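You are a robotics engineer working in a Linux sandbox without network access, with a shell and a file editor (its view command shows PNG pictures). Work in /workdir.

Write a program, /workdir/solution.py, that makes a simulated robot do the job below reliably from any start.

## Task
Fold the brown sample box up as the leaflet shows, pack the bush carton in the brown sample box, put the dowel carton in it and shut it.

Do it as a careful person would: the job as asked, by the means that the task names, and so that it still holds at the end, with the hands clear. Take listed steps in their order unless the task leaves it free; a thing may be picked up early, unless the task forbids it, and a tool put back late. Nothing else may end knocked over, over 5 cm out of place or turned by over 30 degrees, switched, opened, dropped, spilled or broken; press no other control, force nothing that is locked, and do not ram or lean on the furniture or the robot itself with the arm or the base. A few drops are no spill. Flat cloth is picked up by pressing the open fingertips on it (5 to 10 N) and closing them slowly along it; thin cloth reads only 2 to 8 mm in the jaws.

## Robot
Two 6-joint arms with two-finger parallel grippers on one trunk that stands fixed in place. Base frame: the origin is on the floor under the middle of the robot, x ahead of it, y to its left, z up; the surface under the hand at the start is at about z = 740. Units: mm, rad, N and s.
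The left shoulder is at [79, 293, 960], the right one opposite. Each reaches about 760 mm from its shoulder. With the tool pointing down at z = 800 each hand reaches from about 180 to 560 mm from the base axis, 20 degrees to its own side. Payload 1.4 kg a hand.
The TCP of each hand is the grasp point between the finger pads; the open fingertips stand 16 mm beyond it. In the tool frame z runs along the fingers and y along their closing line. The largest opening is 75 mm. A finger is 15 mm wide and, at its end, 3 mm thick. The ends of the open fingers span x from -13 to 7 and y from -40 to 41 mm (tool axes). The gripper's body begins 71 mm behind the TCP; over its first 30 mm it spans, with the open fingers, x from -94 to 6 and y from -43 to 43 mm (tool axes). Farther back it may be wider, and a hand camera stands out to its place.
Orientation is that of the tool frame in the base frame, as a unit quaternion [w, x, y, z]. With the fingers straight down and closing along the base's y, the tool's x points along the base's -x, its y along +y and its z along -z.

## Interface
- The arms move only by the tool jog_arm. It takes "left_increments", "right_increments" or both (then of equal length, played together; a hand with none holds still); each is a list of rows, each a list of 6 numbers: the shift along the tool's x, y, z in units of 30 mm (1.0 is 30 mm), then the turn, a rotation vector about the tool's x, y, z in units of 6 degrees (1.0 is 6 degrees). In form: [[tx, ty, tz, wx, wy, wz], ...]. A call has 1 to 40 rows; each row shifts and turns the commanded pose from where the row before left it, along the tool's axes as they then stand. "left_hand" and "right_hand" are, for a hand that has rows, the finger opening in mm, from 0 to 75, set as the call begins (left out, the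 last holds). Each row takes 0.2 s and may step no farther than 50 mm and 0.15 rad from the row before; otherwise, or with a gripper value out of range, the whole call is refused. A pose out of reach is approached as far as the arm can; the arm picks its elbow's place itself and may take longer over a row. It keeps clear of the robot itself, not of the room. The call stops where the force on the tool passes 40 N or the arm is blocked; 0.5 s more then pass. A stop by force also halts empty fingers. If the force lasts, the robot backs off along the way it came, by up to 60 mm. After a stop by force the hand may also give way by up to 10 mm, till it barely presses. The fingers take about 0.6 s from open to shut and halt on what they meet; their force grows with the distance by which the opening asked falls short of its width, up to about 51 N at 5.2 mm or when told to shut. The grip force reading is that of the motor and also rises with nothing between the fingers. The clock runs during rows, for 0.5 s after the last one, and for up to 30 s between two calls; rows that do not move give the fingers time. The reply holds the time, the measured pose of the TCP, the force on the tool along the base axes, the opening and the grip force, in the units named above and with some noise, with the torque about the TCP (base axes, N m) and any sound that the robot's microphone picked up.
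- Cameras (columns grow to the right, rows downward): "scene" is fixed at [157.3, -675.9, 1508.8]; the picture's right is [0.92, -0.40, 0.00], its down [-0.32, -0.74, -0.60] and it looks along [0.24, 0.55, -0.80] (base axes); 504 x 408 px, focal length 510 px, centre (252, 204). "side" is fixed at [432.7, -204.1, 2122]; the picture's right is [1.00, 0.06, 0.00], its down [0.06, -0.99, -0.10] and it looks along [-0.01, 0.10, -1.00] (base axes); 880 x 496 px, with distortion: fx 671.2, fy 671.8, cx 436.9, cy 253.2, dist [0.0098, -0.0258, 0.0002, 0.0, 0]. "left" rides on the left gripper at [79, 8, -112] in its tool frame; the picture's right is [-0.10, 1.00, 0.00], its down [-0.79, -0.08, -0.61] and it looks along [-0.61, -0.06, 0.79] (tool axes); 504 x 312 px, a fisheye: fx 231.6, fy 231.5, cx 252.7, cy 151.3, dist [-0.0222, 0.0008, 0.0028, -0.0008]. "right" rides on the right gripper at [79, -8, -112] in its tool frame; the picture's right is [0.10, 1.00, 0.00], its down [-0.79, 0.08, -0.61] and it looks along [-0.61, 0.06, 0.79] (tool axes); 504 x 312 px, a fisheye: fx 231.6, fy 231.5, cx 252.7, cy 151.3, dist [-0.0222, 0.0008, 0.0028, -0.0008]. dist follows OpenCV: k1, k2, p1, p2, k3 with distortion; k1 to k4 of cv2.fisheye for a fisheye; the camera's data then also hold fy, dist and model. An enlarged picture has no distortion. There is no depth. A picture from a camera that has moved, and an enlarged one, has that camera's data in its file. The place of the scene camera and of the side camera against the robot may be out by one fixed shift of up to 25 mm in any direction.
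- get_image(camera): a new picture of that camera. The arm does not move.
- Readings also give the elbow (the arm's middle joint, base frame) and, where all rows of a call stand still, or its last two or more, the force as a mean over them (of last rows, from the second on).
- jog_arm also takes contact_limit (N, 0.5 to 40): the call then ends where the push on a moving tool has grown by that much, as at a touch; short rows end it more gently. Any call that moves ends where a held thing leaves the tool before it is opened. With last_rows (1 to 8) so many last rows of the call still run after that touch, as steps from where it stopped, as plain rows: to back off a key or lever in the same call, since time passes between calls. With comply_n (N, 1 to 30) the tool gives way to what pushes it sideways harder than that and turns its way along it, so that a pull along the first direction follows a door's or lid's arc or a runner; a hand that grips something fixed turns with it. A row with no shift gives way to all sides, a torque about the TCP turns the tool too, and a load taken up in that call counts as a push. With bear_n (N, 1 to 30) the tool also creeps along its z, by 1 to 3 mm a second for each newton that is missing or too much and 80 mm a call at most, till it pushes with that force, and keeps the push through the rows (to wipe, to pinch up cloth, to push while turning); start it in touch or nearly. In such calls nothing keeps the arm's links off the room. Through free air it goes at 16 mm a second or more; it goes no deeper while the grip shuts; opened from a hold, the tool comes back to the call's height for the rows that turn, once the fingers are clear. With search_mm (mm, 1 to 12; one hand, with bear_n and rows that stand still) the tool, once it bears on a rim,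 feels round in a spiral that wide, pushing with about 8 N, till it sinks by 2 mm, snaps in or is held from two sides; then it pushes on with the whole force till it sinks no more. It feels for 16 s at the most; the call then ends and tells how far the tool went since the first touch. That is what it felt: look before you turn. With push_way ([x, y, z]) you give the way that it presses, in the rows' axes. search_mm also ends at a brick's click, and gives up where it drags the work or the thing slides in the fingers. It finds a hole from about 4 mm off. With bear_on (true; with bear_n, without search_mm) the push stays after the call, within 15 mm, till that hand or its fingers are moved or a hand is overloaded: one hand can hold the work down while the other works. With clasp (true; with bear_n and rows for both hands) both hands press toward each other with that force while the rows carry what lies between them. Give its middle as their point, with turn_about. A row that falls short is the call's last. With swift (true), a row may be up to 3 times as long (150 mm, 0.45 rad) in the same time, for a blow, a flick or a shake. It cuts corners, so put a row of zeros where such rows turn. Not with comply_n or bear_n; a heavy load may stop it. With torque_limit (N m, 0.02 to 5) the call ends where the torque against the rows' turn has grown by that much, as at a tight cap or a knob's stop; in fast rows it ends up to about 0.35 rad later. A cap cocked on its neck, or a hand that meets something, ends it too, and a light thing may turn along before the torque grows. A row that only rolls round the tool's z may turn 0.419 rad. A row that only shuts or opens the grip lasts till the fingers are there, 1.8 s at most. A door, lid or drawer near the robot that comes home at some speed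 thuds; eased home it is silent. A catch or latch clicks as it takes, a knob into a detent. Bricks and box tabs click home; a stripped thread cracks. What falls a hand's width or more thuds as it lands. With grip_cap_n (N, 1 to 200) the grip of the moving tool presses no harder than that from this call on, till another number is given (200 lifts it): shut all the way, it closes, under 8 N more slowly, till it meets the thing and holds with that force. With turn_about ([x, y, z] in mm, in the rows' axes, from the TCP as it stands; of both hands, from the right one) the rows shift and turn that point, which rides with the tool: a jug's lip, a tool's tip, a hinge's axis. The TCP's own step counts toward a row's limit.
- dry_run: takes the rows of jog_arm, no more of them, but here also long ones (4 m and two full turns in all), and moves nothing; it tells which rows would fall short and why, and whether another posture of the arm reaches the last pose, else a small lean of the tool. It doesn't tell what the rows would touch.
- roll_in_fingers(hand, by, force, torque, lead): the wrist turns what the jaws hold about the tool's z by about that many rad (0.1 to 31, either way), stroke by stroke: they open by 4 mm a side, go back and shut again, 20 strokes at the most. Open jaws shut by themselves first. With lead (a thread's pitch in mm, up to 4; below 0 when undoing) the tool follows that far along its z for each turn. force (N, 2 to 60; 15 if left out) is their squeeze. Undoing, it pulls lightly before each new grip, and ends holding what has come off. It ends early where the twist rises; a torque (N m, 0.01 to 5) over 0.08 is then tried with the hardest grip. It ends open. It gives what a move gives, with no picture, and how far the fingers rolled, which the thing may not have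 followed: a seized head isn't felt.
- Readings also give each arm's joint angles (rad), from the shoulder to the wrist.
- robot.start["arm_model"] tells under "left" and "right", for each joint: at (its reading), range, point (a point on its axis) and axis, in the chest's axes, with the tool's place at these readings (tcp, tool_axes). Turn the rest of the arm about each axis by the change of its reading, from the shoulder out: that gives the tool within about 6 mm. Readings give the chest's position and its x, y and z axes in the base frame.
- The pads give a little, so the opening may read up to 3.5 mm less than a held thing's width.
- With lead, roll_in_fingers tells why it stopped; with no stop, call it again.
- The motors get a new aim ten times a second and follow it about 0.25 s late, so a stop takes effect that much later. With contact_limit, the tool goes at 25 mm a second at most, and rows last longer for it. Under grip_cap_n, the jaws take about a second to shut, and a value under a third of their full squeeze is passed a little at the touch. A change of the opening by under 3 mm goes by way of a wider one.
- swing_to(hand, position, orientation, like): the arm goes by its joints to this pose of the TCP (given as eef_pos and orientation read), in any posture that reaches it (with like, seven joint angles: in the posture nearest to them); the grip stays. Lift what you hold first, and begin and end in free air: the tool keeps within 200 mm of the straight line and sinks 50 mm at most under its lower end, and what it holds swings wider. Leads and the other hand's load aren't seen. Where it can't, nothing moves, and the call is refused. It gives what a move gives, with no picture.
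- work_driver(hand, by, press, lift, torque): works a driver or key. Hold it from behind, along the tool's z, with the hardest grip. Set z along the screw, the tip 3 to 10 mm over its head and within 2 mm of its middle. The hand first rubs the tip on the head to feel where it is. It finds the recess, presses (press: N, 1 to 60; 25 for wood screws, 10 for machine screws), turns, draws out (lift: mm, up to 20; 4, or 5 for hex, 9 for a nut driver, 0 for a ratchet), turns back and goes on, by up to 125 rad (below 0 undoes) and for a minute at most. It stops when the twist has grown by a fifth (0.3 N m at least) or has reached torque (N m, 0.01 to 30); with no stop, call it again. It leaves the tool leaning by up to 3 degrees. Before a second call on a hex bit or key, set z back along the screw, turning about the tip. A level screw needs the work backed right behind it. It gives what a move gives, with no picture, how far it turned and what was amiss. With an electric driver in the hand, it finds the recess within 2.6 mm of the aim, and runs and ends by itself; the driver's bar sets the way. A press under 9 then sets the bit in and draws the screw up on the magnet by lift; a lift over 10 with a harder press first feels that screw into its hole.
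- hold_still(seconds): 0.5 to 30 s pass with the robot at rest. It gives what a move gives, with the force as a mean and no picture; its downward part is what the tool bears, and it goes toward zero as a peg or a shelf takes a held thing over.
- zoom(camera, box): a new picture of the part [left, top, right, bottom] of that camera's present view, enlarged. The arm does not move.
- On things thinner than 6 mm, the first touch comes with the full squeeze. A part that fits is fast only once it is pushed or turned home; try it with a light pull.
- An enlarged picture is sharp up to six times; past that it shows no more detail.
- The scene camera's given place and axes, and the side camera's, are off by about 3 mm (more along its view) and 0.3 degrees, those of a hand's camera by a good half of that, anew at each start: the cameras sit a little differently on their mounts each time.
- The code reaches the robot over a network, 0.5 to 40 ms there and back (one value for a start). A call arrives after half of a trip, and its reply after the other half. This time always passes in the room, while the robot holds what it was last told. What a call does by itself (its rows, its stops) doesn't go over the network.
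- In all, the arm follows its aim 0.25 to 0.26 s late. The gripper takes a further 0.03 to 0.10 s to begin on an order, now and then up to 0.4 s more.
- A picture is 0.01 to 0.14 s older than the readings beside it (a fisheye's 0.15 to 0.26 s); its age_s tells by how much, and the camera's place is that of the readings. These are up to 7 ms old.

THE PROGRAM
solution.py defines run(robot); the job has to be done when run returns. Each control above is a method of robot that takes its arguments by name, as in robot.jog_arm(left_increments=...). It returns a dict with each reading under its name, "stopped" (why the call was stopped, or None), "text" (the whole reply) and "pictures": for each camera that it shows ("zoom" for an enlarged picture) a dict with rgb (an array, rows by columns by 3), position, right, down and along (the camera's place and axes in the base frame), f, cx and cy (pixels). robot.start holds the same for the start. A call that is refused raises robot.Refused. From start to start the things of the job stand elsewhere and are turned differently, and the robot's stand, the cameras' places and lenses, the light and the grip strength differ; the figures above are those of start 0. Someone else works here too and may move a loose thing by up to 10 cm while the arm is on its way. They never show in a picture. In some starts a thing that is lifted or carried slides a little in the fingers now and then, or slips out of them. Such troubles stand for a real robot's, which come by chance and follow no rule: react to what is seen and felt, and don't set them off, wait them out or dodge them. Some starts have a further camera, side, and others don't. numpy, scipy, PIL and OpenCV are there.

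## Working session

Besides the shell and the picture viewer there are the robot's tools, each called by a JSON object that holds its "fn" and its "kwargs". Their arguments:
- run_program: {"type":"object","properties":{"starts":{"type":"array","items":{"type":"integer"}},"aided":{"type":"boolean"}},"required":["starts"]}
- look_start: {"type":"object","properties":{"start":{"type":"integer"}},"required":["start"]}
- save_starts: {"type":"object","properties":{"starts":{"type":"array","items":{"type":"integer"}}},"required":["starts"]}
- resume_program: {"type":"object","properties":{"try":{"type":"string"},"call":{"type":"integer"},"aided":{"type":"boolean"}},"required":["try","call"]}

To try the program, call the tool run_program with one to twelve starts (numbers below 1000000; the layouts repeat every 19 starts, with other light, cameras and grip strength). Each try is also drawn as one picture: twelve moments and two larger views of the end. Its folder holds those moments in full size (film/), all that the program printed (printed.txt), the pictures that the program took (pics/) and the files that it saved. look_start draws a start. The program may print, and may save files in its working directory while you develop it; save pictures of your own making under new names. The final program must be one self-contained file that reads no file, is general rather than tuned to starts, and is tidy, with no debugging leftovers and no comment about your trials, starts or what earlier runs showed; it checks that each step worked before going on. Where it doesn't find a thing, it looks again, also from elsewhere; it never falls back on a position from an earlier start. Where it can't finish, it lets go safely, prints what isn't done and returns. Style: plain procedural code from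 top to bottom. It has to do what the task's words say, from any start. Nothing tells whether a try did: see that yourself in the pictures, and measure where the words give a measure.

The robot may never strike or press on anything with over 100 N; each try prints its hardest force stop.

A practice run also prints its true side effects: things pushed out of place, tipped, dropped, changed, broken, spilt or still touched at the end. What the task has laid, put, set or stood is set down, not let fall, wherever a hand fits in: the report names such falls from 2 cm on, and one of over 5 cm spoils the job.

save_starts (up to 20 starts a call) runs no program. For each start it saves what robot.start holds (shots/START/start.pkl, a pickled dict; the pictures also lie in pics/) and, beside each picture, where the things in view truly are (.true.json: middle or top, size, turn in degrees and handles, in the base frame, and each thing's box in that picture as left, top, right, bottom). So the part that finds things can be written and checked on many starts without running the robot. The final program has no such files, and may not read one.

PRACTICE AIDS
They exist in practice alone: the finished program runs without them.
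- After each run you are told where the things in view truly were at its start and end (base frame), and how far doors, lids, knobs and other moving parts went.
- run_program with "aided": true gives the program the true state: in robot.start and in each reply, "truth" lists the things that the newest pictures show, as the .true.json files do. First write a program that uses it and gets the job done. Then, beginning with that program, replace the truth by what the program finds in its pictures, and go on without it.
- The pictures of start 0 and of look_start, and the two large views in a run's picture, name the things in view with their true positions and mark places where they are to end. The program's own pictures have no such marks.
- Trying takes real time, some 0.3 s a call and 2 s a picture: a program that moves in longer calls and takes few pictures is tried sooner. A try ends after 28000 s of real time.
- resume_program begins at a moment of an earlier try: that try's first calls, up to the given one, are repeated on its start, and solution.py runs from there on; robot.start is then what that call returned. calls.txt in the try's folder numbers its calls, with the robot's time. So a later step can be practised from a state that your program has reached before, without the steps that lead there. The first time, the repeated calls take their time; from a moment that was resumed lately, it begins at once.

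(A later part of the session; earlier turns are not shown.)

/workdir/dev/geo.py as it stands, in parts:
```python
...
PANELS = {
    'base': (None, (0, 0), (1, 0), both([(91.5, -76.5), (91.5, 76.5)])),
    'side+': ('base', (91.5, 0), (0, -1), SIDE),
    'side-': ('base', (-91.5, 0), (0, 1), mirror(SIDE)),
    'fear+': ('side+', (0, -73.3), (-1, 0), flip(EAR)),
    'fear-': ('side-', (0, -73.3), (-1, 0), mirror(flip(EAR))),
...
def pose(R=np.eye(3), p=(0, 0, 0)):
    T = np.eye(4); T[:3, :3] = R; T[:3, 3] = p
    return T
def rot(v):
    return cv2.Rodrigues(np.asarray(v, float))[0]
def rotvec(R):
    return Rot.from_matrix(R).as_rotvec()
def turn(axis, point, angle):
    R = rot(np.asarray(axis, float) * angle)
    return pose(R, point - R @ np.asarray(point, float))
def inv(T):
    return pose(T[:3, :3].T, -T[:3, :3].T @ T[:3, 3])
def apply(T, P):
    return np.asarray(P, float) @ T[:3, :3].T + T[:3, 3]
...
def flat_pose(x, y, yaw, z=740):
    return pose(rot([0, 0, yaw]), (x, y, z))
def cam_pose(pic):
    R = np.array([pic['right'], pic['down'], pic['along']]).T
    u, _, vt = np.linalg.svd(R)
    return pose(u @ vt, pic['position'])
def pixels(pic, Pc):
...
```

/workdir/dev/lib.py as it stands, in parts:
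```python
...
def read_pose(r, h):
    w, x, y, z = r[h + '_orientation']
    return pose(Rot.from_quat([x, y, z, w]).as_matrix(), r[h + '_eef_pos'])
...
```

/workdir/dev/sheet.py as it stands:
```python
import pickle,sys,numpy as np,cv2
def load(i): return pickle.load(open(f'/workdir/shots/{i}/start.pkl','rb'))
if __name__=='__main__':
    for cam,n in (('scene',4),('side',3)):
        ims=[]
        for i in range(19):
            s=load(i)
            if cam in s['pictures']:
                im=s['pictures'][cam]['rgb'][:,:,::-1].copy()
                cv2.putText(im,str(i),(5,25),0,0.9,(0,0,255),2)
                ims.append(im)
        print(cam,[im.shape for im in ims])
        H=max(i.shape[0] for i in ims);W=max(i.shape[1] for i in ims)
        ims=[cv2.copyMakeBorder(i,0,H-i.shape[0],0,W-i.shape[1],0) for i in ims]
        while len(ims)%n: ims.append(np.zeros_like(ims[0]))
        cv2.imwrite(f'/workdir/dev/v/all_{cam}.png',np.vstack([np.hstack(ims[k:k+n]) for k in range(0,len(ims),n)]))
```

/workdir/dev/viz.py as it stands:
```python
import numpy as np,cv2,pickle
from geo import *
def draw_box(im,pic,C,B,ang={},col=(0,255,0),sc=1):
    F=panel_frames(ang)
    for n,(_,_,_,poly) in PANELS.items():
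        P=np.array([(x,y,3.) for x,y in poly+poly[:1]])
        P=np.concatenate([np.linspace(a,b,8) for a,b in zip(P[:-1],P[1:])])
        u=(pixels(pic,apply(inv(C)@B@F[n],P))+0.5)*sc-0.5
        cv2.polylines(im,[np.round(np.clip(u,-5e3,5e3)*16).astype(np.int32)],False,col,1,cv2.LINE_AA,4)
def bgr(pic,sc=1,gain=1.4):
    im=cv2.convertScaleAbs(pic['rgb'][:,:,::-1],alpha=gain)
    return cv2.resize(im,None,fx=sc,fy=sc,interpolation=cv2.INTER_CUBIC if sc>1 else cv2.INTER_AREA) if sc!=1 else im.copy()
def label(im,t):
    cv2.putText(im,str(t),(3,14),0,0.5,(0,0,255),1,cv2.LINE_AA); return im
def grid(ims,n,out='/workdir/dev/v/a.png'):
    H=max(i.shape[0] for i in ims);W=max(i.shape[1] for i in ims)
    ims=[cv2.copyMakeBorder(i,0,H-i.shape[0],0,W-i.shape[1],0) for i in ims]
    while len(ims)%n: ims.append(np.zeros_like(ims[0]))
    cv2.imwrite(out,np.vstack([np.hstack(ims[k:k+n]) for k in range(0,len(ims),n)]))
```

View /workdir/dev/v/a.png

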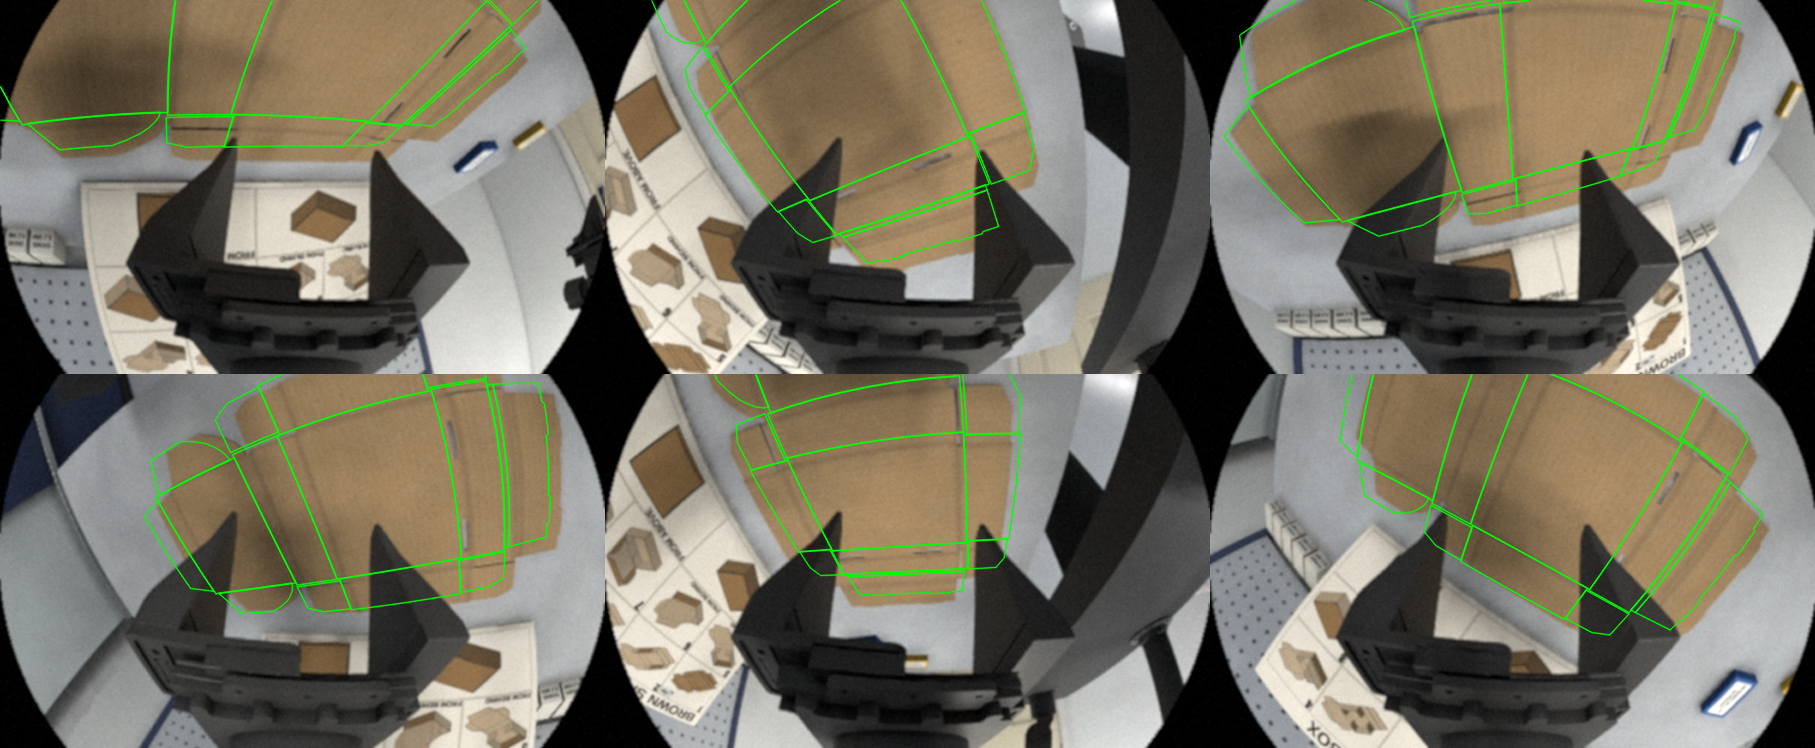

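View /workdir/dev/v/b.png

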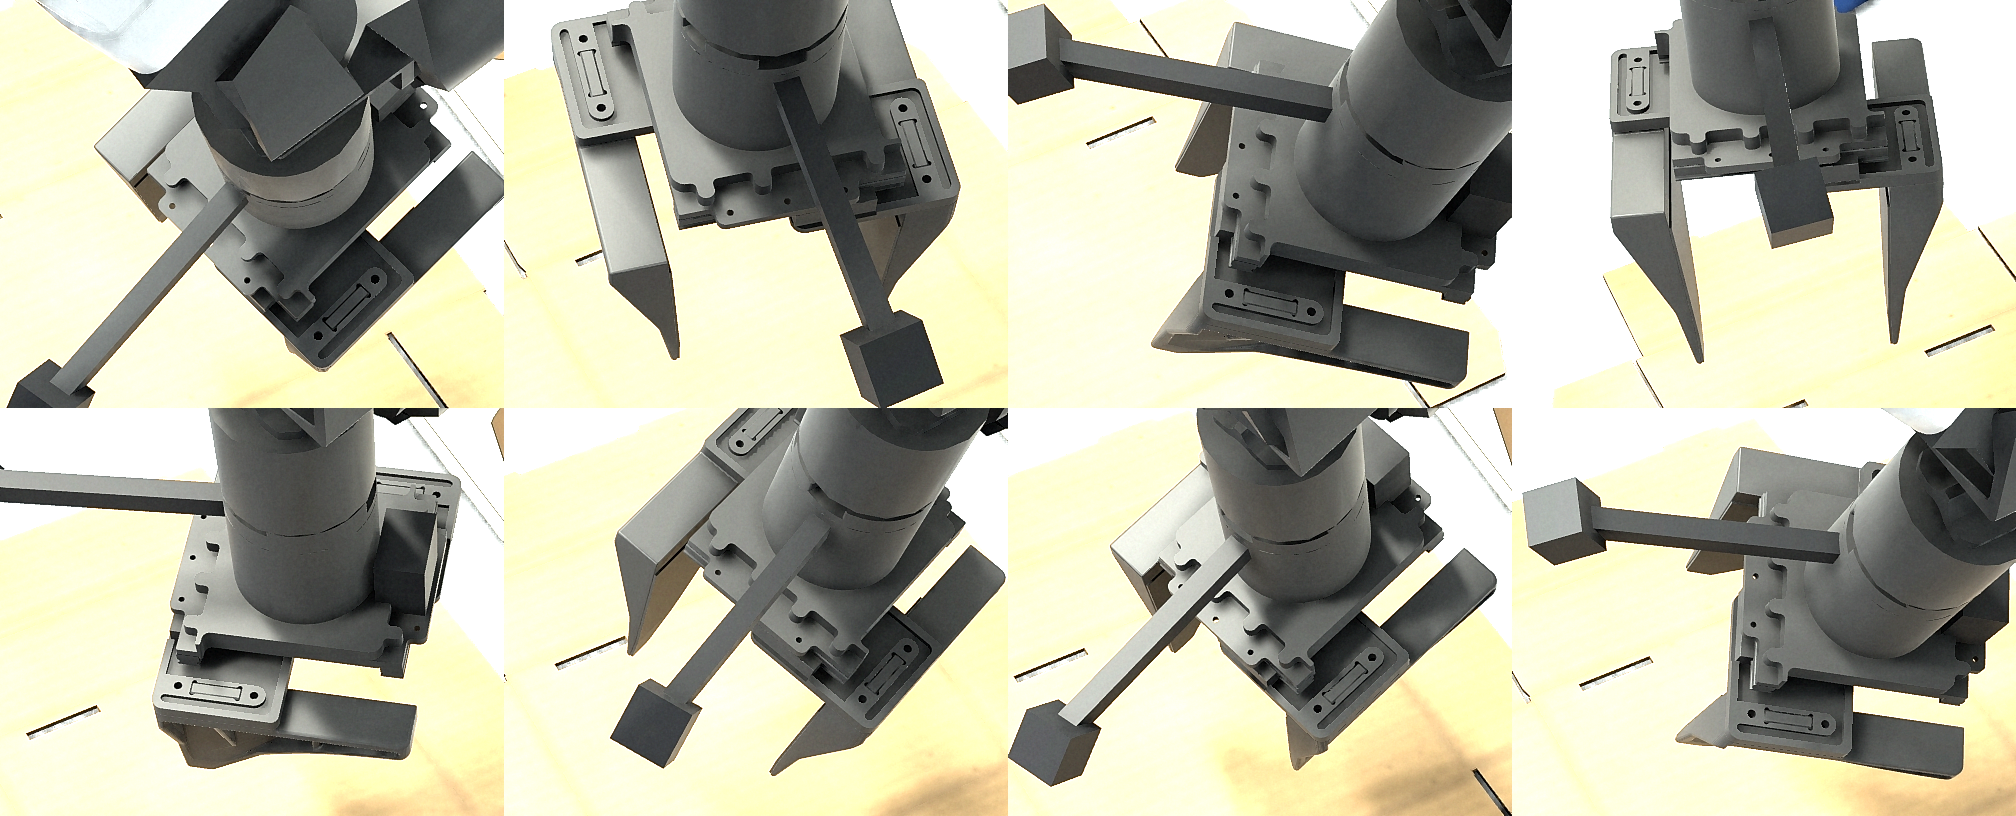

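```bash
cd /workdir/dev; cat > vis0.py <<'E'
import numpy as np,cv2
from geo import *
def brown(rgb):
    im=cv2.GaussianBlur(rgb.astype('f4'),(0,0),0.7)
    return (im[...,0]-im[...,2])/(im.sum(-1)+12), im.mean(-1)
def inside(poly,P):
    poly=np.asarray(poly,float);a=poly;b=np.roll(poly,-1,0)
    x,y=P[...,0,None],P[...,1,None]
    c=((a[:,1]>y)!=(b[:,1]>y))&(x<(b[:,0]-a[:,0])*(y-a[:,1])/(b[:,1]-a[:,1]+1e-12)+a[:,0])
    return c.sum(-1)%2==1
def flat_edges(step=4):
    P=[];N=[]
    for n,(_,_,_,poly) in PANELS.items():
        poly=np.array(poly,float)
        for a,b in zip(poly,np.roll(poly,-1,0)):
            L=np.linalg.norm(b-a)
            if L<6: continue
            t=(b-a)/L;nn=np.array([t[1],-t[0]])
            for s in np.arange(3,L-2.9,step):
                p=a+t*s
                if any(inside(q[3],p+nn*d) for q in PANELS.values() for d in (1,5)): continue
                P.append(p);N.append(nn)
    return np.array(P),np.array(N)
EP,EN=flat_edges()
def sample(im,u): return cv2.remap(im,u[...,0].astype('f4'),u[...,1].astype('f4'),cv2.INTER_LINEAR,borderMode=cv2.BORDER_CONSTANT,borderValue=np.nan)
def find_edges(pic,M,rng,BL):
    # M: box->camera
    b,l=BL
    eye=inv(M)[:3,3]
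    P=np.c_[EP,np.where(((eye[:2]-EP)*EN).sum(1)>0,0.5,3.)]
    T=np.c_[-EN[:,1],EN[:,0],0*EN[:,0]]
    u=pixels(pic,apply(M,P));t=pixels(pic,apply(M,P+T))-u;o=pixels(pic,apply(M,P+np.c_[EN,0*EN[:,0]]))-u
    n=np.c_[t[:,1],-t[:,0]];n/=np.linalg.norm(n,axis=1)[:,None];n*=np.sign((n*o).sum(1))[:,None]
    s=np.arange(-rng-4,rng+4.01,0.5)
    U=u[:,None]+n[:,None]*s[:,None]
    pb=sample(b,U);pl=sample(l,U)
    g=pb[:,6:-10]-pb[:,10:-6]
    ok=(pb[:,:-16]>0.09)&(pb[:,16:]<0.06)&(pl[:,16:]>0.75*pl[:,:-16])
    g=np.nan_to_num(np.where(ok,g,0))
    k=g.argmax(1);i=np.arange(len(k));good=(g[i,k]>0.04)&(k>0)&(k<g.shape[1]-1)
    k=np.clip(k,1,g.shape[1]-2)
    d=(g[i,k-1]-g[i,k+1])/(2*(g[i,k-1]-2*g[i,k]+g[i,k+1])-1e-9)
    off=s[8:-8][k]+np.clip(d,-1,1)*0.5
    return P[good],(u+n*off[:,None])[good],n[good]
def fit_cam(pic,C,B):
    from scipy.optimize import least_squares
    BL=brown(pic['rgb']);x=np.zeros(6)
    f=lambda x:C@pose(rot(x[3:]),x[:3])
    for rng in (25,15,8,4,3):
        P,u,n=find_edges(pic,inv(f(x))@B,rng,BL)
        res=lambda x:np.r_[((pixels(pic,apply(inv(f(x))@B,P))-u)*n).sum(1),x[:3]/10]
        s=least_squares(res,x,loss='soft_l1',f_scale=rng/10,x_scale=[1,1,1,.005,.005,.005]);x=s.x
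    cov=np.linalg.inv(s.jac.T@s.jac)
    return f(x),len(P),np.median(abs(s.fun)),np.sqrt(np.diag(cov)),(P,u,n)
E
python3 - <<'E'
from viz import *
from vis0 import *
from lib import read_pose
np.set_printoptions(suppress=True,linewidth=200)
L=pickle.load(open('../runs/005_start0/log.pkl','rb'));B=flat_pose(*np.load('true_poses.npy')[0])
ims=[];out=[]
for e in [e for e in L if e['cam']=='right']:
    C0=cam_pose(e['pic']);C,n,m,sd,obs=fit_cam(e['pic'],C0,B)
    T=read_pose(e['r'],'right');X=inv(T)@C0
    Tt=C@inv(X)
    D=inv(T)@Tt
    print(n,m.round(2),(Tt[:3,3]-T[:3,3]).round(1),D[:3,3].round(1),np.degrees(rotvec(D[:3,:3])).round(1),np.array(e['r']['right_joint angles']).round(2)[[0,1,3,4,5,6]],sd[:3].round(1))
    out.append((e['r'],e['pic'],X,Tt,obs))
    im=bgr(e['pic'],1.2);draw_box(im,e['pic'],C,B,sc=1.2);ims.append(im)
print(X)
grid(ims[:6],3);pickle.dump(out,open('cal0.pkl','wb'))
E
```

```text
195 0.13 [ 0.8 -3.  -6.9] [ 3.2 -4.9  4.8] [ 0.8  3.6 -0.1] [ 0.1   0.27  2.19  0.23  1.18 -0.14] [1.5 0.7 0.6]
159 0.07 [  7.3 -10.1   4.3] [  5.7 -11.5  -3. ] [ 0.4  3.8 -1.7] [ 0.71  0.44  1.83  0.88  1.67 -0.37] [2.3 1.3 0.9]
239 0.11 [-1.5 -2.  -3.6] [ 2.  -3.1  2.4] [ 2.   3.1 -0.6] [0.01 0.23 2.22 0.44 1.29 0.15] [0.6 0.5 0.3]
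264 0.17 [ 1.  -6.7  4.5] [-3.5 -6.7 -3. ] [ 3.5  0.5 -1.5] [0.41 0.48 1.61 1.24 1.74 0.83] [0.9 1.  0.3]
207 0.11 [ 1.7 -5.1  0.5] [ 4.5 -2.6 -1.5] [-2.6  2.9 -0.9] [ 0.24  0.09  2.08  0.85  1.38 -1.15] [1.9 1.  0.5]
213 0.11 [ 5.4 -8.3  6.6] [ -1.7 -11.4  -3.1] [ 2.4  2.5 -2.3] [0.55 0.76 1.24 1.35 1.89 0.24] [2.4 1.6 0.7]
237 0.15 [-2.  -7.  -2.3] [-3.4 -6.6  1.8] [ 3.9 -0.7 -1.6] [0.42 0.15 2.08 0.78 1.6  1.22] [1.3 1.  0.3]
204 0.13 [ 4.7 -6.9  6.6] [ 0.9 -9.  -5.5] [ 2.   2.9 -1.4] [ 0.48  0.72  1.37  1.31  1.7  -0.02] [1.2 1.2 0.3]
213 0.15 [-0.9 -0.6  0.7] [ 0.6 -0.8 -0.8] [ 3.1  1.9 -0.5] [-0.01  0.51  1.7   1.    1.25  0.51] [1.1 1.2 0.5]
216 0.17 [ 4.  -7.5  5.8] [-6.1 -8.1 -1.7] [ 3.7  0.1 -2.1] [0.62 0.95 1.14 1.36 1.95 0.93] [1.5 0.9 0.6]
221 0.15 [ 0.4 -2.3  2.9] [-0.7 -1.8 -3.2] [ 3.   2.1 -0.8] [0.05 0.68 1.52 1.08 1.44 0.43] [0.9 1.  0.4]
185 0.1 [  5.7 -11.    4.4] [ 8.8 -9.2 -3.4] [-0.5  4.  -1.5] [ 0.68  0.37  1.79  1.01  1.65 -0.56] [2.8 1.5 1. ]
138 0.09 [ 3.1 -8.2 -2.3] [ 6.  -6.6 -1. ] [-0.4  3.9 -0.4] [ 0.48  0.41  2.01  0.56  1.22 -0.58] [2.8 0.9 1.4]
154 0.15 [ 8.7 -5.8  7.5] [  4.2 -10.7  -5.6] [ 0.7  3.3 -1.7] [ 0.58  0.73  1.64  1.15  1.84 -0.46] [1.4 1.4 0.5]
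205 0.13 [ 5.2 -5.9  4.3] [ 0.6 -8.8 -1.3] [ 1.3  3.  -2.6] [ 0.56  0.35  2.1   0.73  1.93 -0.2 ] [0.7 1.1 0.2]
224 0.13 [-1.7 -5.2 -3.7] [-1.5 -5.9  2.6] [ 4.   0.4 -1.3] [0.33 0.37 2.   0.55 1.51 0.98] [1.  0.7 0.3]
131 0.11 [ 4.7 -7.8  1.8] [ 5.2 -6.9 -3.5] [-0.6  3.4 -0.7] [ 0.44  0.55  1.82  0.84  1.38 -0.74] [1.8 1.3 0.5]
123 0.14 [ 5.9 -6.4  3.5] [ 6.2 -7.   0.1] [-1.1  3.5 -2.4] [ 0.64  0.15  2.22  0.68  1.95 -0.86] [6.9 2.2 1.7]
189 0.11 [ 7.3 -8.   5.6] [  0.7 -12.1  -0.8] [ 1.8  2.9 -2.6] [ 0.7   0.62  1.67  0.94  1.98 -0.05] [1.9 0.8 0.3]
181 0.12 [ 1.6 -6.1  0.2] [ 1.4 -5.7 -2.3] [ 0.9  3.6 -0.5] [ 0.24  0.46  1.9   0.77  1.23 -0.26] [1.8 1.1 0.4]
220 0.17 [-0.8 -7.  -0. ] [-3.2 -6.   1.8] [ 3.5  0.1 -2.4] [0.4  0.2  2.15 0.66 1.95 1.01] [1.1 0.8 0.5]
169 0.09 [ 3.9 -8.2  1.2] [ 7.  -4.6 -3.8] [-1.9  3.1 -0.3] [ 0.39  0.48  1.6   1.08  1.27 -1.04] [2.4 1.5 1.4]
218 0.09 [ 2.7 -6.9 -3.4] [ 4.  -5.7  4.2] [-0.1  3.5 -2. ] [ 0.38  0.21  2.4   0.12  1.73 -0.42] [0.8 0.6 0.2]
177 0.11 [ 1.  -6.5 -4.1] [ 2.2 -7.1  2.3] [ 1.6  3.5 -1. ] [0.3  0.38 2.11 0.3  1.39 0.02] [1.8 0.9 0.4]
139 0.18 [ 4.  -5.2  0.6] [ 4.5 -4.7  0.9] [-2.5  2.9 -1.9] [ 0.36  0.24  2.07  0.61  1.75 -1.06] [4.3 1.  0.7]
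224 0.16 [-2.  -4.1 -2. ] [ 0.6 -4.6  1.7] [ 3.6  1.3 -2. ] [0.33 0.24 1.92 0.72 1.77 0.74] [1.6 1.  0.7]
225 0.1 [ 0.6 -8.7  0.3] [ 4.2 -7.4 -1.9] [ 0.8  3.7 -0.8] [ 0.32  0.22  1.95  0.83  1.42 -0.27] [2.  1.  0.4]
235 0.13 [ 0.5 -3.7 -1.5] [-2.1 -3.4 -0.5] [3.3 1.5 0. ] [0.19 0.52 1.92 0.71 1.08 0.59] [0.8 0.6 0.3]
195 0.12 [  3.3 -10.5  -4.5] [ -0.8 -10.5   5.4] [ 3.5  1.6 -2.5] [0.7  0.37 2.07 0.31 1.88 0.64] [2.3 1.8 0.4]
[[   0.095993     -0.78727984   -0.60907783   78.49635966]
 [   0.99538145    0.07657117    0.05790182   -7.82143041]
 [   0.00105287   -0.61182294    0.79099404 -112.06170954]
 [   0.            0.            0.            1.        ]]
```

```bash
cd /workdir/dev; cat > kin.py <<'E'
import numpy as np
from geo import *
J6=[0,1,3,4,5,6]
def arm_from(start,h):
    m=start['arm_model'][h]
    ax=np.array(m['axis'])[J6];ax/=np.linalg.norm(ax,axis=1)[:,None]
    u,_,vt=np.linalg.svd(np.array(m['tool_axes']).T)
    c=np.array([0,0,start['chest position'][2]])
    return dict(at=np.array(m['at'])[J6],range=np.array(m['range'])[J6],point=np.array(m['point'])[J6]+c,axis=ax,tool=pose(u@vt,m['tcp']+c))
def fk(A,q):
    T=np.eye(4);pts=[];axs=[];fr=[]
    for i in range(6):
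        pts.append(apply(T,A['point'][i]));axs.append(T[:3,:3]@A['axis'][i])
        T=T@turn(A['axis'][i],A['point'][i],q[i]-A['at'][i]);fr.append(T)
    return T@A['tool'],np.array(pts),np.array(axs)
def jac(T,pts,axs): return np.c_[np.cross(axs,T[:3,3]-pts),axs].T
def ik(A,G,q,it=30):
    for _ in range(it):
        T,p,a=fk(A,q);Jm=jac(T,p,a);Jm[3:]*=200
        e=np.r_[G[:3,3]-T[:3,3],200*rotvec(G[:3,:3]@T[:3,:3].T)]
        if np.linalg.norm(e)<0.05: break
        d=np.linalg.solve(Jm.T@Jm+25*np.eye(6),Jm.T@e)
        q=np.clip(q+d*min(1,0.5/abs(d).max()),*A['range'].T)
    return q,np.linalg.norm(e)
def grav(T,pts,axs):
    com=np.array([(pts[1]+pts[2])/2,(pts[2]+pts[3])/2,(pts[3]+pts[4])/2,(pts[4]+pts[5])/2,apply(T,[-40,0,-90])])
    m=np.array([1.47,0.98,0.47,0.4,0.55]);tau=np.zeros(6)
    for i in range(1,6):
        tau[i]=np.cross((com[i-1:]-pts[i])/1000,np.outer(m[i-1:],[0,0,-9.81])).sum(0)@axs[i]
    return tau
E
cat > cal1.py <<'E'
from viz import *
from kin import *
from lib import read_pose
from sheet import load
from scipy.optimize import least_squares
np.set_printoptions(suppress=True,linewidth=200)
D=pickle.load(open('cal0.pkl','rb'));A=arm_from(load(0),'right');B=flat_pose(*np.load('true_poses.npy')[0])
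E=[]
for r,pic,X,Tt,obs in D:
    q=np.array(r['right_joint angles'])[J6];T,p,a=fk(A,q);T0=read_pose(r,'right')
    E.append((q,T,T0,grav(T,p,a),pic,X,obs,Tt))
print('fk err',np.abs([e[1][:3,3]-e[2][:3,3] for e in E]).max(0))
print(np.array([e[3] for e in E]).round(2)[:8])
def true(x,e):
    q,T,T0,g=e[:4]
    return fk(A,q+x[:6]+x[6:12]*g+x[18:24]*np.tanh(g/0.1))[0]@inv(T)@T0
for name,free in (('off',[0]),('off+he',[0,2]),('off+c+he',[0,1,2]),('off+c+he+base',[0,1,2,4]),('off+c+he+bl',[0,1,2,3]),('all',[0,1,2,3,4])):
    idx=np.concatenate([np.arange(6)+6*f for f in free])
    sig=np.r_[[.05]*6,[.003,.003,.003,.02,.02,.02],[2,2,2,.004,.004,.004],[.01]*6,[5,5,5,.01,.01,.01]]
    def full(y):
        x=np.zeros(30);x[idx]=y*sig[idx];return x
    def cam(x,e): return pose(rot(x[27:]),x[24:27]+B[:3,3]-rot(x[27:])@B[:3,3])@true(x,e)@e[5]@pose(rot(x[15:18]),x[12:15])
    def res(y):
        x=full(y)
        return np.concatenate([((pixels(e[4],apply(inv(cam(x,e))@B,e[6][0]))-e[6][1])*e[6][2]).sum(1) for e in E]+[y*2])
    s=least_squares(res,np.zeros(len(idx)),loss='soft_l1',f_scale=1);x=full(s.x)
    d=np.array([(cam(x,e)@inv(e[5]))[:3,3]-e[7][:3,3] for e in E])
    print(name,'rms px',np.sqrt(np.mean(s.fun**2)).round(2),'tcp rms',d.std(0).round(2),'off',np.degrees(x[:6]).round(2),'c',np.degrees(x[6:12]).round(2),'he',x[12:15].round(1),np.degrees(x[15:18]).round(2),'bl',np.degrees(x[18:24]).round(2),x[24:27].round(1),np.degrees(x[27:]).round(2))
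E
python3 cal1.py
```

```text
fk err [0.5267074  0.69064097 0.50484783]
[[ 0.    6.62  4.48  0.71  0.16 -0.01]
 [ 0.    7.85  4.36  0.13 -0.06  0.  ]
 [ 0.    6.13  4.29  0.48  0.13 -0.01]
 [ 0.    8.18  4.45 -0.1  -0.06  0.01]
 [ 0.    5.46  4.75  0.32  0.07  0.  ]
 [ 0.   10.1   4.53 -0.12 -0.15  0.01]
 [ 0.    5.86  4.65  0.33  0.   -0.  ]
 [ 0.    9.68  4.33 -0.21 -0.06  0.  ]]
off rms px 2.1 tcp rms [2.18 2.41 1.96] off [ 0.22  2.14 -2.84  3.7   2.14 -0.91] c [0. 0. 0. 0. 0. 0.] he [0. 0. 0.] [0. 0. 0.] bl [0. 0. 0. 0. 0. 0.] [0. 0. 0.] [0. 0. 0.]
off+he rms px 2.03 tcp rms [1.74 2.88 1.89] off [ 0.32  1.68 -2.44  3.59  2.07 -1.07] c [0. 0. 0. 0. 0. 0.] he [-2.5  0.9  1.1] [0.32 0.11 0.2 ] bl [0. 0. 0. 0. 0. 0.] [0. 0. 0.] [0. 0. 0.]
off+c+he rms px 1.11 tcp rms [1.33 2.18 0.71] off [ 0.07  3.48 -3.82  4.1   1.78 -0.98] c [-0.   -0.18  0.09  0.9  -1.65  4.69] he [-0.4 -1.7  1.4] [ 0.13 -0.1  -0.22] bl [0. 0. 0. 0. 0. 0.] [0. 0. 0.] [0. 0. 0.]
off+c+he+base rms px 0.54 tcp rms [0.84 0.93 0.55] off [ 0.54  1.   -0.99  3.97  1.39 -0.68] c [-0.   -0.01  0.05  0.79  1.11  6.59] he [-0.5 -0.6  0.4] [-0.03 -0.16 -0.12] bl [0. 0. 0. 0. 0. 0.] [15.7  1.   2.2] [ 0.05 -1.12  0.04]
off+c+he+bl rms px 1.09 tcp rms [1.25 2.15 0.7 ] off [ 0.05  3.61 -3.86  4.11  1.78 -1.05] c [-0.   -0.19  0.09  0.75  0.52  0.12] he [-0.4 -1.6  0.7] [ 0.11 -0.1  -0.17] bl [-0.    0.05 -0.05  0.04 -0.4   2.07] [0. 0. 0.] [0. 0. 0.]
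all rms px 0.52 tcp rms [0.84 0.87 0.51] off [ 0.56  1.07 -0.99  4.04  1.39 -0.67] c [-0.   -0.01  0.04  0.71  0.04  0.12] he [-0.5 -0.6  0. ] [-0.07 -0.17 -0.13] bl [ 0.    0.03 -0.03  0.02  0.18  1.66] [16.   1.1  2.3] [ 0.1  -1.18  0.04]
```

```bash
cd /workdir/dev; cat > cal2.py <<'E'
from viz import *
from kin import *
from lib import read_pose
from sheet import load
from scipy.optimize import least_squares
np.set_printoptions(suppress=True,linewidth=220)
D=pickle.load(open('cal0.pkl','rb'));A=arm_from(load(0),'right');B=flat_pose(*np.load('true_poses.npy')[0])
E=[];q0=A['at']
for r,pic,X,Tt,obs in D:
    q=np.array(r['right_joint angles'])[J6];T,p,a=fk(A,q);T0=read_pose(r,'right')
    E.append((q,T,T0,grav(T,p,a),pic,X,[o[::3] for o in obs],Tt,np.sign(q-q0)));q0=q
blocks=dict(off=[.05]*6,c=[.003,.003,.003,.02,.02,.02],he=[2,2,2,.004,.004,.004],bl=[.01]*6,bt=[10,10,10],br=[.02]*3,dr=[.01]*6,gain=[.02]*6,link=[4]*15,tl=[.01]*3)
def true(x,e):
    q,T,T0,g=e[:4]
    qq=q+x['off']+x['c']*g+x['bl']*np.tanh(g/0.02)+x['dr']*e[8]+x['gain']*(q-A['at'])
    A2=dict(A);sh=np.r_[np.zeros((1,3)),np.cumsum(x['link'].reshape(5,3),0)];A2['point']=A['point']+sh;A2['tool']=pose(p=sh[-1])@A['tool']
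    return pose(rot(x['br']),x['bt']+A['point'][0]-rot(x['br'])@A['point'][0])@fk(A2,qq)[0]@inv(T)@T0
def cam(x,e): return true(x,e)@e[5]@pose(rot(x['he'][3:]),x['he'][:3])
def run(free):
    def full(y):
        x={k:np.zeros(len(v)) for k,v in blocks.items()};i=0
        for k in free: x[k]=y[i:i+len(blocks[k])]*blocks[k];i+=len(blocks[k])
        return x
    def res(y):
        x=full(y)
        return np.concatenate([((pixels(e[4],apply(inv(cam(x,e))@B,e[6][0]))-e[6][1])*e[6][2]).sum(1) for e in E]+[y*0.7])
    s=least_squares(res,np.zeros(sum(len(blocks[k]) for k in free)),loss='soft_l1',f_scale=1,max_nfev=8);x=full(s.x)
    d=np.array([(cam(x,e)@inv(e[5]))[:3,3]-e[7][:3,3] for e in E])
    print('rms px',np.sqrt(np.mean(s.fun**2)).round(2),'tcp rms',d.std(0).round(2),*[f"{k} {(x[k]*np.where(np.array(blocks[k])<1,57.3,1)).round(2)}" for k in free])
    return x,s
for free in ('off he bt','off he bt c','off he bt bl','off he bt dr','off he bt gain','off he link','off he bt c bl dr','off he bt br c bl dr gain link'):
    x,s=run(free.split())
for e in E:
    Dl=inv(cam(x,e)@inv(e[5]))@e[7];print(Dl[:3,3].round(1),np.degrees(rotvec(Dl[:3,:3])).round(2),e[3].round(3)[3:])
E
python3 cal2.py
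```

```text
rms px 0.7 tcp rms [0.91 0.85 0.78] off [ 0.51 -0.39  0.44  3.49  1.55 -0.74] he [-0.22  1.78 -2.85 -0.03 -0.17 -0.17] bt [16.84  1.9  -4.56]
rms px 0.61 tcp rms [1.   0.91 0.63] off [ 0.47 -1.75  0.34  3.89  1.53 -0.77] he [-0.02  0.63 -0.95  0.01 -0.19 -0.21] bt [16.56  1.93 -6.4 ] c [-0.    0.09  0.01  0.68  0.29  2.07]
rms px 0.66 tcp rms [0.83 0.86 0.61] off [ 0.44 -0.13 -0.01  3.68  1.55 -0.79] he [-0.29  1.15 -3.01 -0.09 -0.16 -0.18] bt [15.59  1.93 -4.67] bl [ 0.   -0.   -0.    0.07 -0.05  0.63]
rms px 0.62 tcp rms [0.81 0.75 0.57] off [ 0.44 -0.17 -0.45  4.16  1.58 -0.8 ] he [-0.14  2.13 -3.79 -0.07 -0.16 -0.15] bt [14.81  1.4  -7.69] dr [-0.15 -0.01 -0.02 -0.07  0.02  0.01]
rms px 0.61 tcp rms [0.96 0.76 0.49] off [ 0.22 -0.2  -0.82  4.23  1.56 -0.68] he [ 0.07  2.63 -3.95 -0.03 -0.22 -0.21] bt [12.71  0.29 -9.96] gain [-0.87 -0.07 -0.11 -0.3   0.29  0.05]
rms px 1.04 tcp rms [0.95 2.37 0.5 ] off [ 0.03  0.14 -0.51  3.74  1.91 -1.09] he [-1.23 -2.4   0.94  0.01  0.03 -0.04] link [  9.37   5.87 -11.49   0.7    0.37   3.41  -0.6    0.31   1.71  -0.15  -0.29  12.51  -1.67   1.68  -5.53]
rms px 0.53 tcp rms [0.98 0.76 0.51] off [ 0.41 -1.43 -0.42  4.37  1.56 -0.8 ] he [ 0.15  1.42 -2.61 -0.05 -0.18 -0.2 ] bt [15.38  1.69 -9.27] c [-0.    0.08  0.05  0.43 -0.59  0.  ] bl [ 0.   -0.05 -0.02  0.01  0.03  0.18] dr [-0.12 -0.01 -0.01 -0.07 -0.06 -0.01]
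rms px 0.41 tcp rms [0.75 0.8  0.42] off [ 0.47  0.89 -0.95  3.64  1.51 -0.62] he [-0.63 -0.59 -0.51 -0.08 -0.11 -0.09] bt [12.55 -0.43 -6.32] br [ 0.1  -0.98  0.08] c [-0.   -0.15  0.27  0.3   1.2   0.02] bl [ 0.    0.04 -0.04 -0.03  0.08  0.24] dr [-0.1  -0.02 -0.02 -0.06 -0.03 -0.04] gain [-0.02  1.39 -0.04 -0.35  0.43  0.07] link [ 0.87  1.23 -1.    0.67  1.06  2.53  0.18  0.63  1.98 -0.39  0.15 -1.52 -0.04 -0.27  0.49]
[-0.2 -0.7  0.4] [-0.2   0.02 -0.18] [ 0.706  0.163 -0.006]
[-0.2 -1.9 -1. ] [-0.41  0.13 -0.29] [ 0.134 -0.057  0.002]
[ 0.7 -0.  -0. ] [-0.07 -0.08 -0.07] [ 0.481  0.131 -0.007]
[ 0.  -0.1  0.3] [-0.07 -0.1  -0.02] [-0.097 -0.065  0.005]
[-0.5 -1.7 -1.1] [-0.37  0.09 -0.07] [0.323 0.07  0.001]
[-0.8 -1.8  0.5] [-0.27  0.17 -0.31] [-0.122 -0.145  0.008]
[ 0.2 -0.2 -0.2] [-0.02 -0.03 -0.09] [ 0.33   0.005 -0.002]
[ 0.2 -0.4  0.1] [ 0.02 -0.07 -0.04] [-0.206 -0.06   0.003]
[0.2 0.1 0.5] [-0.07 -0.1  -0.05] [ 0.067  0.16  -0.005]
[ 0.5 -0.8 -0.1] [-0.02  0.04 -0.01] [-0.251 -0.155  0.01 ]
[-0.6 -0.5  0. ] [-0.06 -0.14  0.11] [-0.028  0.073 -0.001]
[ 1.1 -1.6 -0.7] [-0.54  0.21 -0.16] [ 0.11  -0.048  0.001]
[ 0.3 -0.3 -0.1] [-0.16  0.04 -0.17] [ 0.365  0.15  -0.004]
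[0.4 0.2 0.6] [ 0.12 -0.07  0.07] [-0.353 -0.128  0.001]
[-0.7  0.4  0.3] [-0.04 -0.08 -0.13] [ 0.112 -0.175  0.007]
[ 0.5 -0.2 -0. ] [-0.04  0.   -0.05] [ 0.449  0.045 -0.005]
[ 0.2 -0.1  0.2] [ 0.   -0.22 -0.08] [ 0.067  0.074 -0.004]
[-1.1 -0.6 -0.4] [-0.15  0.23 -0.05] [ 0.257 -0.194  0.007]
[-0.5 -0.9  0.3] [-0.11  0.02 -0.24] [ 0.028 -0.194  0.009]
[ 0.3 -0.9 -0.2] [-0.15  0.04 -0.17] [ 0.161  0.157 -0.007]
[ 0.1 -0.2 -0.2] [-0.01  0.   -0.06] [ 0.338 -0.16   0.002]
[ 1.9 -2.1 -1.1] [-0.25 -0.11  0.22] [ 0.139  0.123 -0.004]
[ 0.4 -1.2  0.4] [-0.12 -0.08 -0.02] [ 0.668 -0.078  0.006]
[ 0.2 -0.9 -0.3] [-0.19  0.09 -0.16] [ 0.596  0.081 -0.004]
[-0.5 -1.6 -0.1] [-0.6   0.09 -0.12] [ 0.437 -0.104  0.006]
[-0.1  1.2 -0.1] [0.27 0.05 0.07] [ 0.5   -0.08  -0.001]
[ 0.7 -2.2 -0.8] [-0.2   0.13  0.15] [ 0.345  0.066 -0.002]
[ 0.3 -0.6 -0.3] [-0.12 -0.08 -0.13] [ 0.139  0.237 -0.008]
[-0.7  0.3  0.4] [-0.07 -0.04 -0.01] [ 0.642 -0.124 -0.   ]
```

```bash
cd /workdir
cd dev; cat > lib.py <<'E'
import numpy as np, cv2, pickle, time
from scipy.optimize import least_squares
from geo import *
from kin import *
import vis0
np.set_printoptions(suppress=True,linewidth=220)
H = ('left', 'right')
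class S: pass
SIG = np.r_[[.015] * 3, [.04] * 3, [12] * 3, [.0003, .001, .001, .005, .005, .005], [1.5] * 3, [.003] * 3]
def read_pose(r, h):
    w, x, y, z = r[h + '_orientation']
    return pose(Rot.from_quat([x, y, z, w]).as_matrix(), r[h + '_eef_pos'])
def init(robot, start=None):
    S.robot = robot; S.r = robot.start; S.n = 0; S.log = []
    st = start or robot.start
    S.scene = {k: v for k, v in st['pictures']['scene'].items() if k != 'rgb'}
    S.arm = {h: arm_from(st, h) for h in H}
    S.cmd = {h: read_pose(S.r, h) for h in H}
    S.q = {h: joints(h) for h in H}
    S.cal = {h: np.zeros(21) for h in H}
    S.goal = {h: where(h) for h in H}
def joints(h):
    return ik(S.arm[h], read_pose(S.r, h), np.array(S.r[h + '_joint angles'])[J6])[0]
def true_pose(h, q, x=None):
    x = S.cal[h] if x is None else x
    A = S.arm[h]
    return pose(p=x[6:9]) @ fk(A, q + x[:6] + x[9:15] * grav(*fk(A, q)))[0]
def where(h): return true_pose(h, joints(h))
def solve(h, G, q):
    x = S.cal[h]; A = S.arm[h]
    qt, e = ik(A, pose(p=-x[6:9]) @ G, q + x[:6])
    q = qt - x[:6] - x[9:15] * grav(*fk(A, qt - x[:6]))
    return q, e + 200 * np.abs(q - np.clip(q, *A['range'].T)).sum()
def tool(p, z=(0, 0, -1), x=(-1, 0, 0)):
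    z = np.array(z, float); z /= np.linalg.norm(z)
    x = np.array(x, float); x -= z * (x @ z); x /= np.linalg.norm(x)
    return pose(np.array([x, np.cross(z, x), z]).T, p)
def at(R, p, tip=(0, 0, 16)):
    return pose(R, np.asarray(p, float) - R @ np.asarray(tip, float))
def facing(az, pitch=0, roll=0):
    """tool x toward azimuth az; pitch>0 leans the top backward (fingertips lead); roll about the tool's x"""
    return rot([0, 0, np.radians(az)]) @ rot([0, -np.radians(pitch), 0]) @ rot([np.radians(roll), 0, 0]) @ np.diag([1., -1, -1])
def between(A, B, t):
    return pose(A[:3, :3] @ rot(rotvec(A[:3, :3].T @ B[:3, :3]) * t), A[:3, 3] + (B[:3, 3] - A[:3, 3]) * t)
def densify(A, path, step, astep):
    out = []
    for B in path:
        n = int(max(1, np.ceil(np.linalg.norm(B[:3, 3] - A[:3, 3]) / step), np.ceil(np.linalg.norm(rotvec(A[:3, :3].T @ B[:3, :3])) / astep)))
        out += [between(A, B, (k + 1) / n) for k in range(n)]; A = B
    return out
def rows(A, path):
    out = []
    for B in path:
        D = inv(A) @ B
        out.append([float(v) for v in np.r_[D[:3, 3] / 30, np.degrees(rotvec(D[:3, :3])) / 6]]); A = B
    return out
def move(step=25, astep=0.12, still=0, grip={}, opts={}, dry=False, **paths):
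    G = {h: densify(S.goal[h], p if isinstance(p, list) else [p], step, astep) for h, p in paths.items()}
    n = max(len(p) for p in G.values()) + still
    G = {h: p + [p[-1]] * (n - len(p)) for h, p in G.items()}
    Q = {}
    for h in G:
        q = S.q[h]; Q[h] = []
        for T in G[h]:
            q, e = solve(h, T, q); Q[h].append(q)
            if e > 1: print('UNREACHABLE', h, T[:3, 3].round(), q.round(2), round(e, 1))
    P = {h: [fk(S.arm[h], q)[0] for q in Q[h]] for h in G}
    for k in range(0, n, 40):
        a = {h + '_increments': rows(S.cmd[h], p[k:k + 40]) for h, p in P.items()}
        if dry: return S.robot.dry_run(**a)['text']
        a.update({h + '_hand': g for h, g in grip.items()})
        S.r = S.robot.jog_arm(**a, **opts); S.n += 1
        j = min(n, k + 40) - 1
        for h in P: S.cmd[h], S.goal[h], S.q[h] = P[h][j], G[h][j], Q[h][j]
        extra = [l for l in S.r['text'].split('\n') if not l.startswith(('left_', 'right_', 'time_s', 'chest', 'left joints', 'right joints'))]
        if extra: print('   [%d]' % S.n, extra)
        if S.r['stopped']:
            print('STOP', S.n, S.r['stopped'])
            for h in P: S.cmd[h] = read_pose(S.r, h); S.q[h] = joints(h); S.goal[h] = where(h)
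            break
    return S.r
def snap(cam, box=None, tag=''):
    r = S.robot.get_image(camera=cam) if box is None else S.robot.zoom(camera=cam, box=[int(b) for b in box])
    S.n += 1
    p = list(r['pictures'].values())[0]
    S.truth = r.get('truth')
    S.log.append(dict(n=S.n, cam=cam, tag=tag, pic=p, r={k: v for k, v in S.r.items() if k not in ('pictures', 'text')}, cmd=dict(S.cmd), truth=S.truth, tp={h: where(h) for h in H}))
    return p
def save(): pickle.dump(S.log, open('log.pkl', 'wb'))
NAMES = {'right side': 'side+', 'left side': 'side-', 'right front ear': 'fear+', 'left front ear': 'fear-', 'right back ear': 'bear+', 'left back ear': 'bear-', 'front wall': 'front', 'wall top': 'top', 'inner wall': 'inner', 'back wall': 'back', 'lid': 'lid', 'right lid wing': 'wing+', 'left lid wing': 'wing-', 'lid flap': 'flap'}
def truth_state(truth):
    ang = {NAMES[t['name'][17:]]: t['now'] for t in truth if t['name'][17:] in NAMES}
    b = [t for t in truth if t['name'] == 'brown sample box']
    return ang, (b[0]['centre'] + [b[0]['yaw'], b[0]['tilt']] if b else None)
def look(tag, p=None, w=260, cam='scene'):
    box = None
    if p is not None:
        sc = S.scene; Pc = apply(inv(cam_pose(sc)), p); u = pixels(sc, Pc); a = w / 2 * sc['f'] / Pc[2]
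        box = [max(0, u[0] - a), max(0, u[1] - a * .8), min(504, u[0] + a), min(408, u[1] + a * .8)]
    snap(cam, box, tag)
    ang, b = truth_state(S.truth or [])
    print(S.n, tag, {k: v for k, v in ang.items() if abs(v) > 0.5}, b, *[f"{h[0]}: e{(where(h)[:3,3]-S.goal[h][:3,3]).round(1)} F{np.round(S.r[h+'_force'],0)}" for h in H])
def pose_error(A, B):
    D = inv(A) @ B
    return np.r_[D[:3, 3], rotvec(D[:3, :3])]
def eye(h, q, X, x): return true_pose(h, q, x) @ X @ pose(rot(x[18:]), x[15:18])
def fit_cal(h, obs):
    def res(y):
        return np.concatenate([W @ pose_error(C, eye(h, q, X, y * SIG)) for q, X, C, W in obs] + [y])
    s = least_squares(res, np.zeros(21), loss='soft_l1', f_scale=2)
    S.cal[h] = s.x * SIG
    print(h, 'cal rms', s.fun[:-21].std().round(2), (S.cal[h] * np.where(SIG < 1, 57.3, 1)).round(2))
E
python3 - <<'E'
import re
s=open('vis0.py').read()
s=s.replace("return f(x),len(P),np.median(abs(s.fun)),np.sqrt(np.diag(cov)),(P,u,n)","return f(x),len(P),np.median(abs(s.fun)),cov,(P,u,n)")
open('vis0.py','w').write(s)
E
cd ..; cat > solution.py <<'E'
import sys; sys.path.insert(0,'/workdir/dev')
from lib import *
def run(robot):
    init(robot)
    B=flat_pose(*np.load('/workdir/dev/true_poses.npy')[0])
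    park={'left':tool((300,330,930)),'right':tool((280,-400,930))}
    move(left=park['left'])
    for h in ('right','left'):
        obs=[]
        sh=S.arm[h]['point'][0]
        for dx,dy,z,daz,pitch,roll in ((0,0,130,0,0,0),(-40,60,90,60,-15,0),(-40,-60,90,-60,-15,0),(0,60,60,-70,10,20),(0,-60,60,70,10,-20),(-60,0,150,0,15,0),(20,0,60,0,-35,0),(0,80,80,0,-10,25),(0,-30,80,0,-10,-25)):
            p=B[:3,3]+[dx,dy,z]
            az=np.degrees(np.arctan2(*(sh-p)[1::-1]))
            T=pose(facing(az+daz,pitch,roll),p)
            if solve(h,T,S.q[h])[1]>1: print('skip',dx,dy);continue
            move(**{h:T},still=1)
            pic=snap(h);C0=cam_pose(pic)
            C,n,m,cov,_=vis0.fit_cam(pic,C0,B)
            cov=cov*0.5**2+np.diag([.4]*3+[.002]*3)**2
            obs.append((joints(h),inv(read_pose(S.r,h))@C0,C,np.linalg.cholesky(np.linalg.inv(cov)).T))
            print(n,m.round(2),pose_error(S.cmd[h],read_pose(S.r,h)).round(3))
        move(**{h:park[h]})
        fit_cal(h,obs)
    pickle.dump(S.cal,open('/workdir/dev/cal_0.pkl','wb'))
    save()
E
```

```text
(no output)
```

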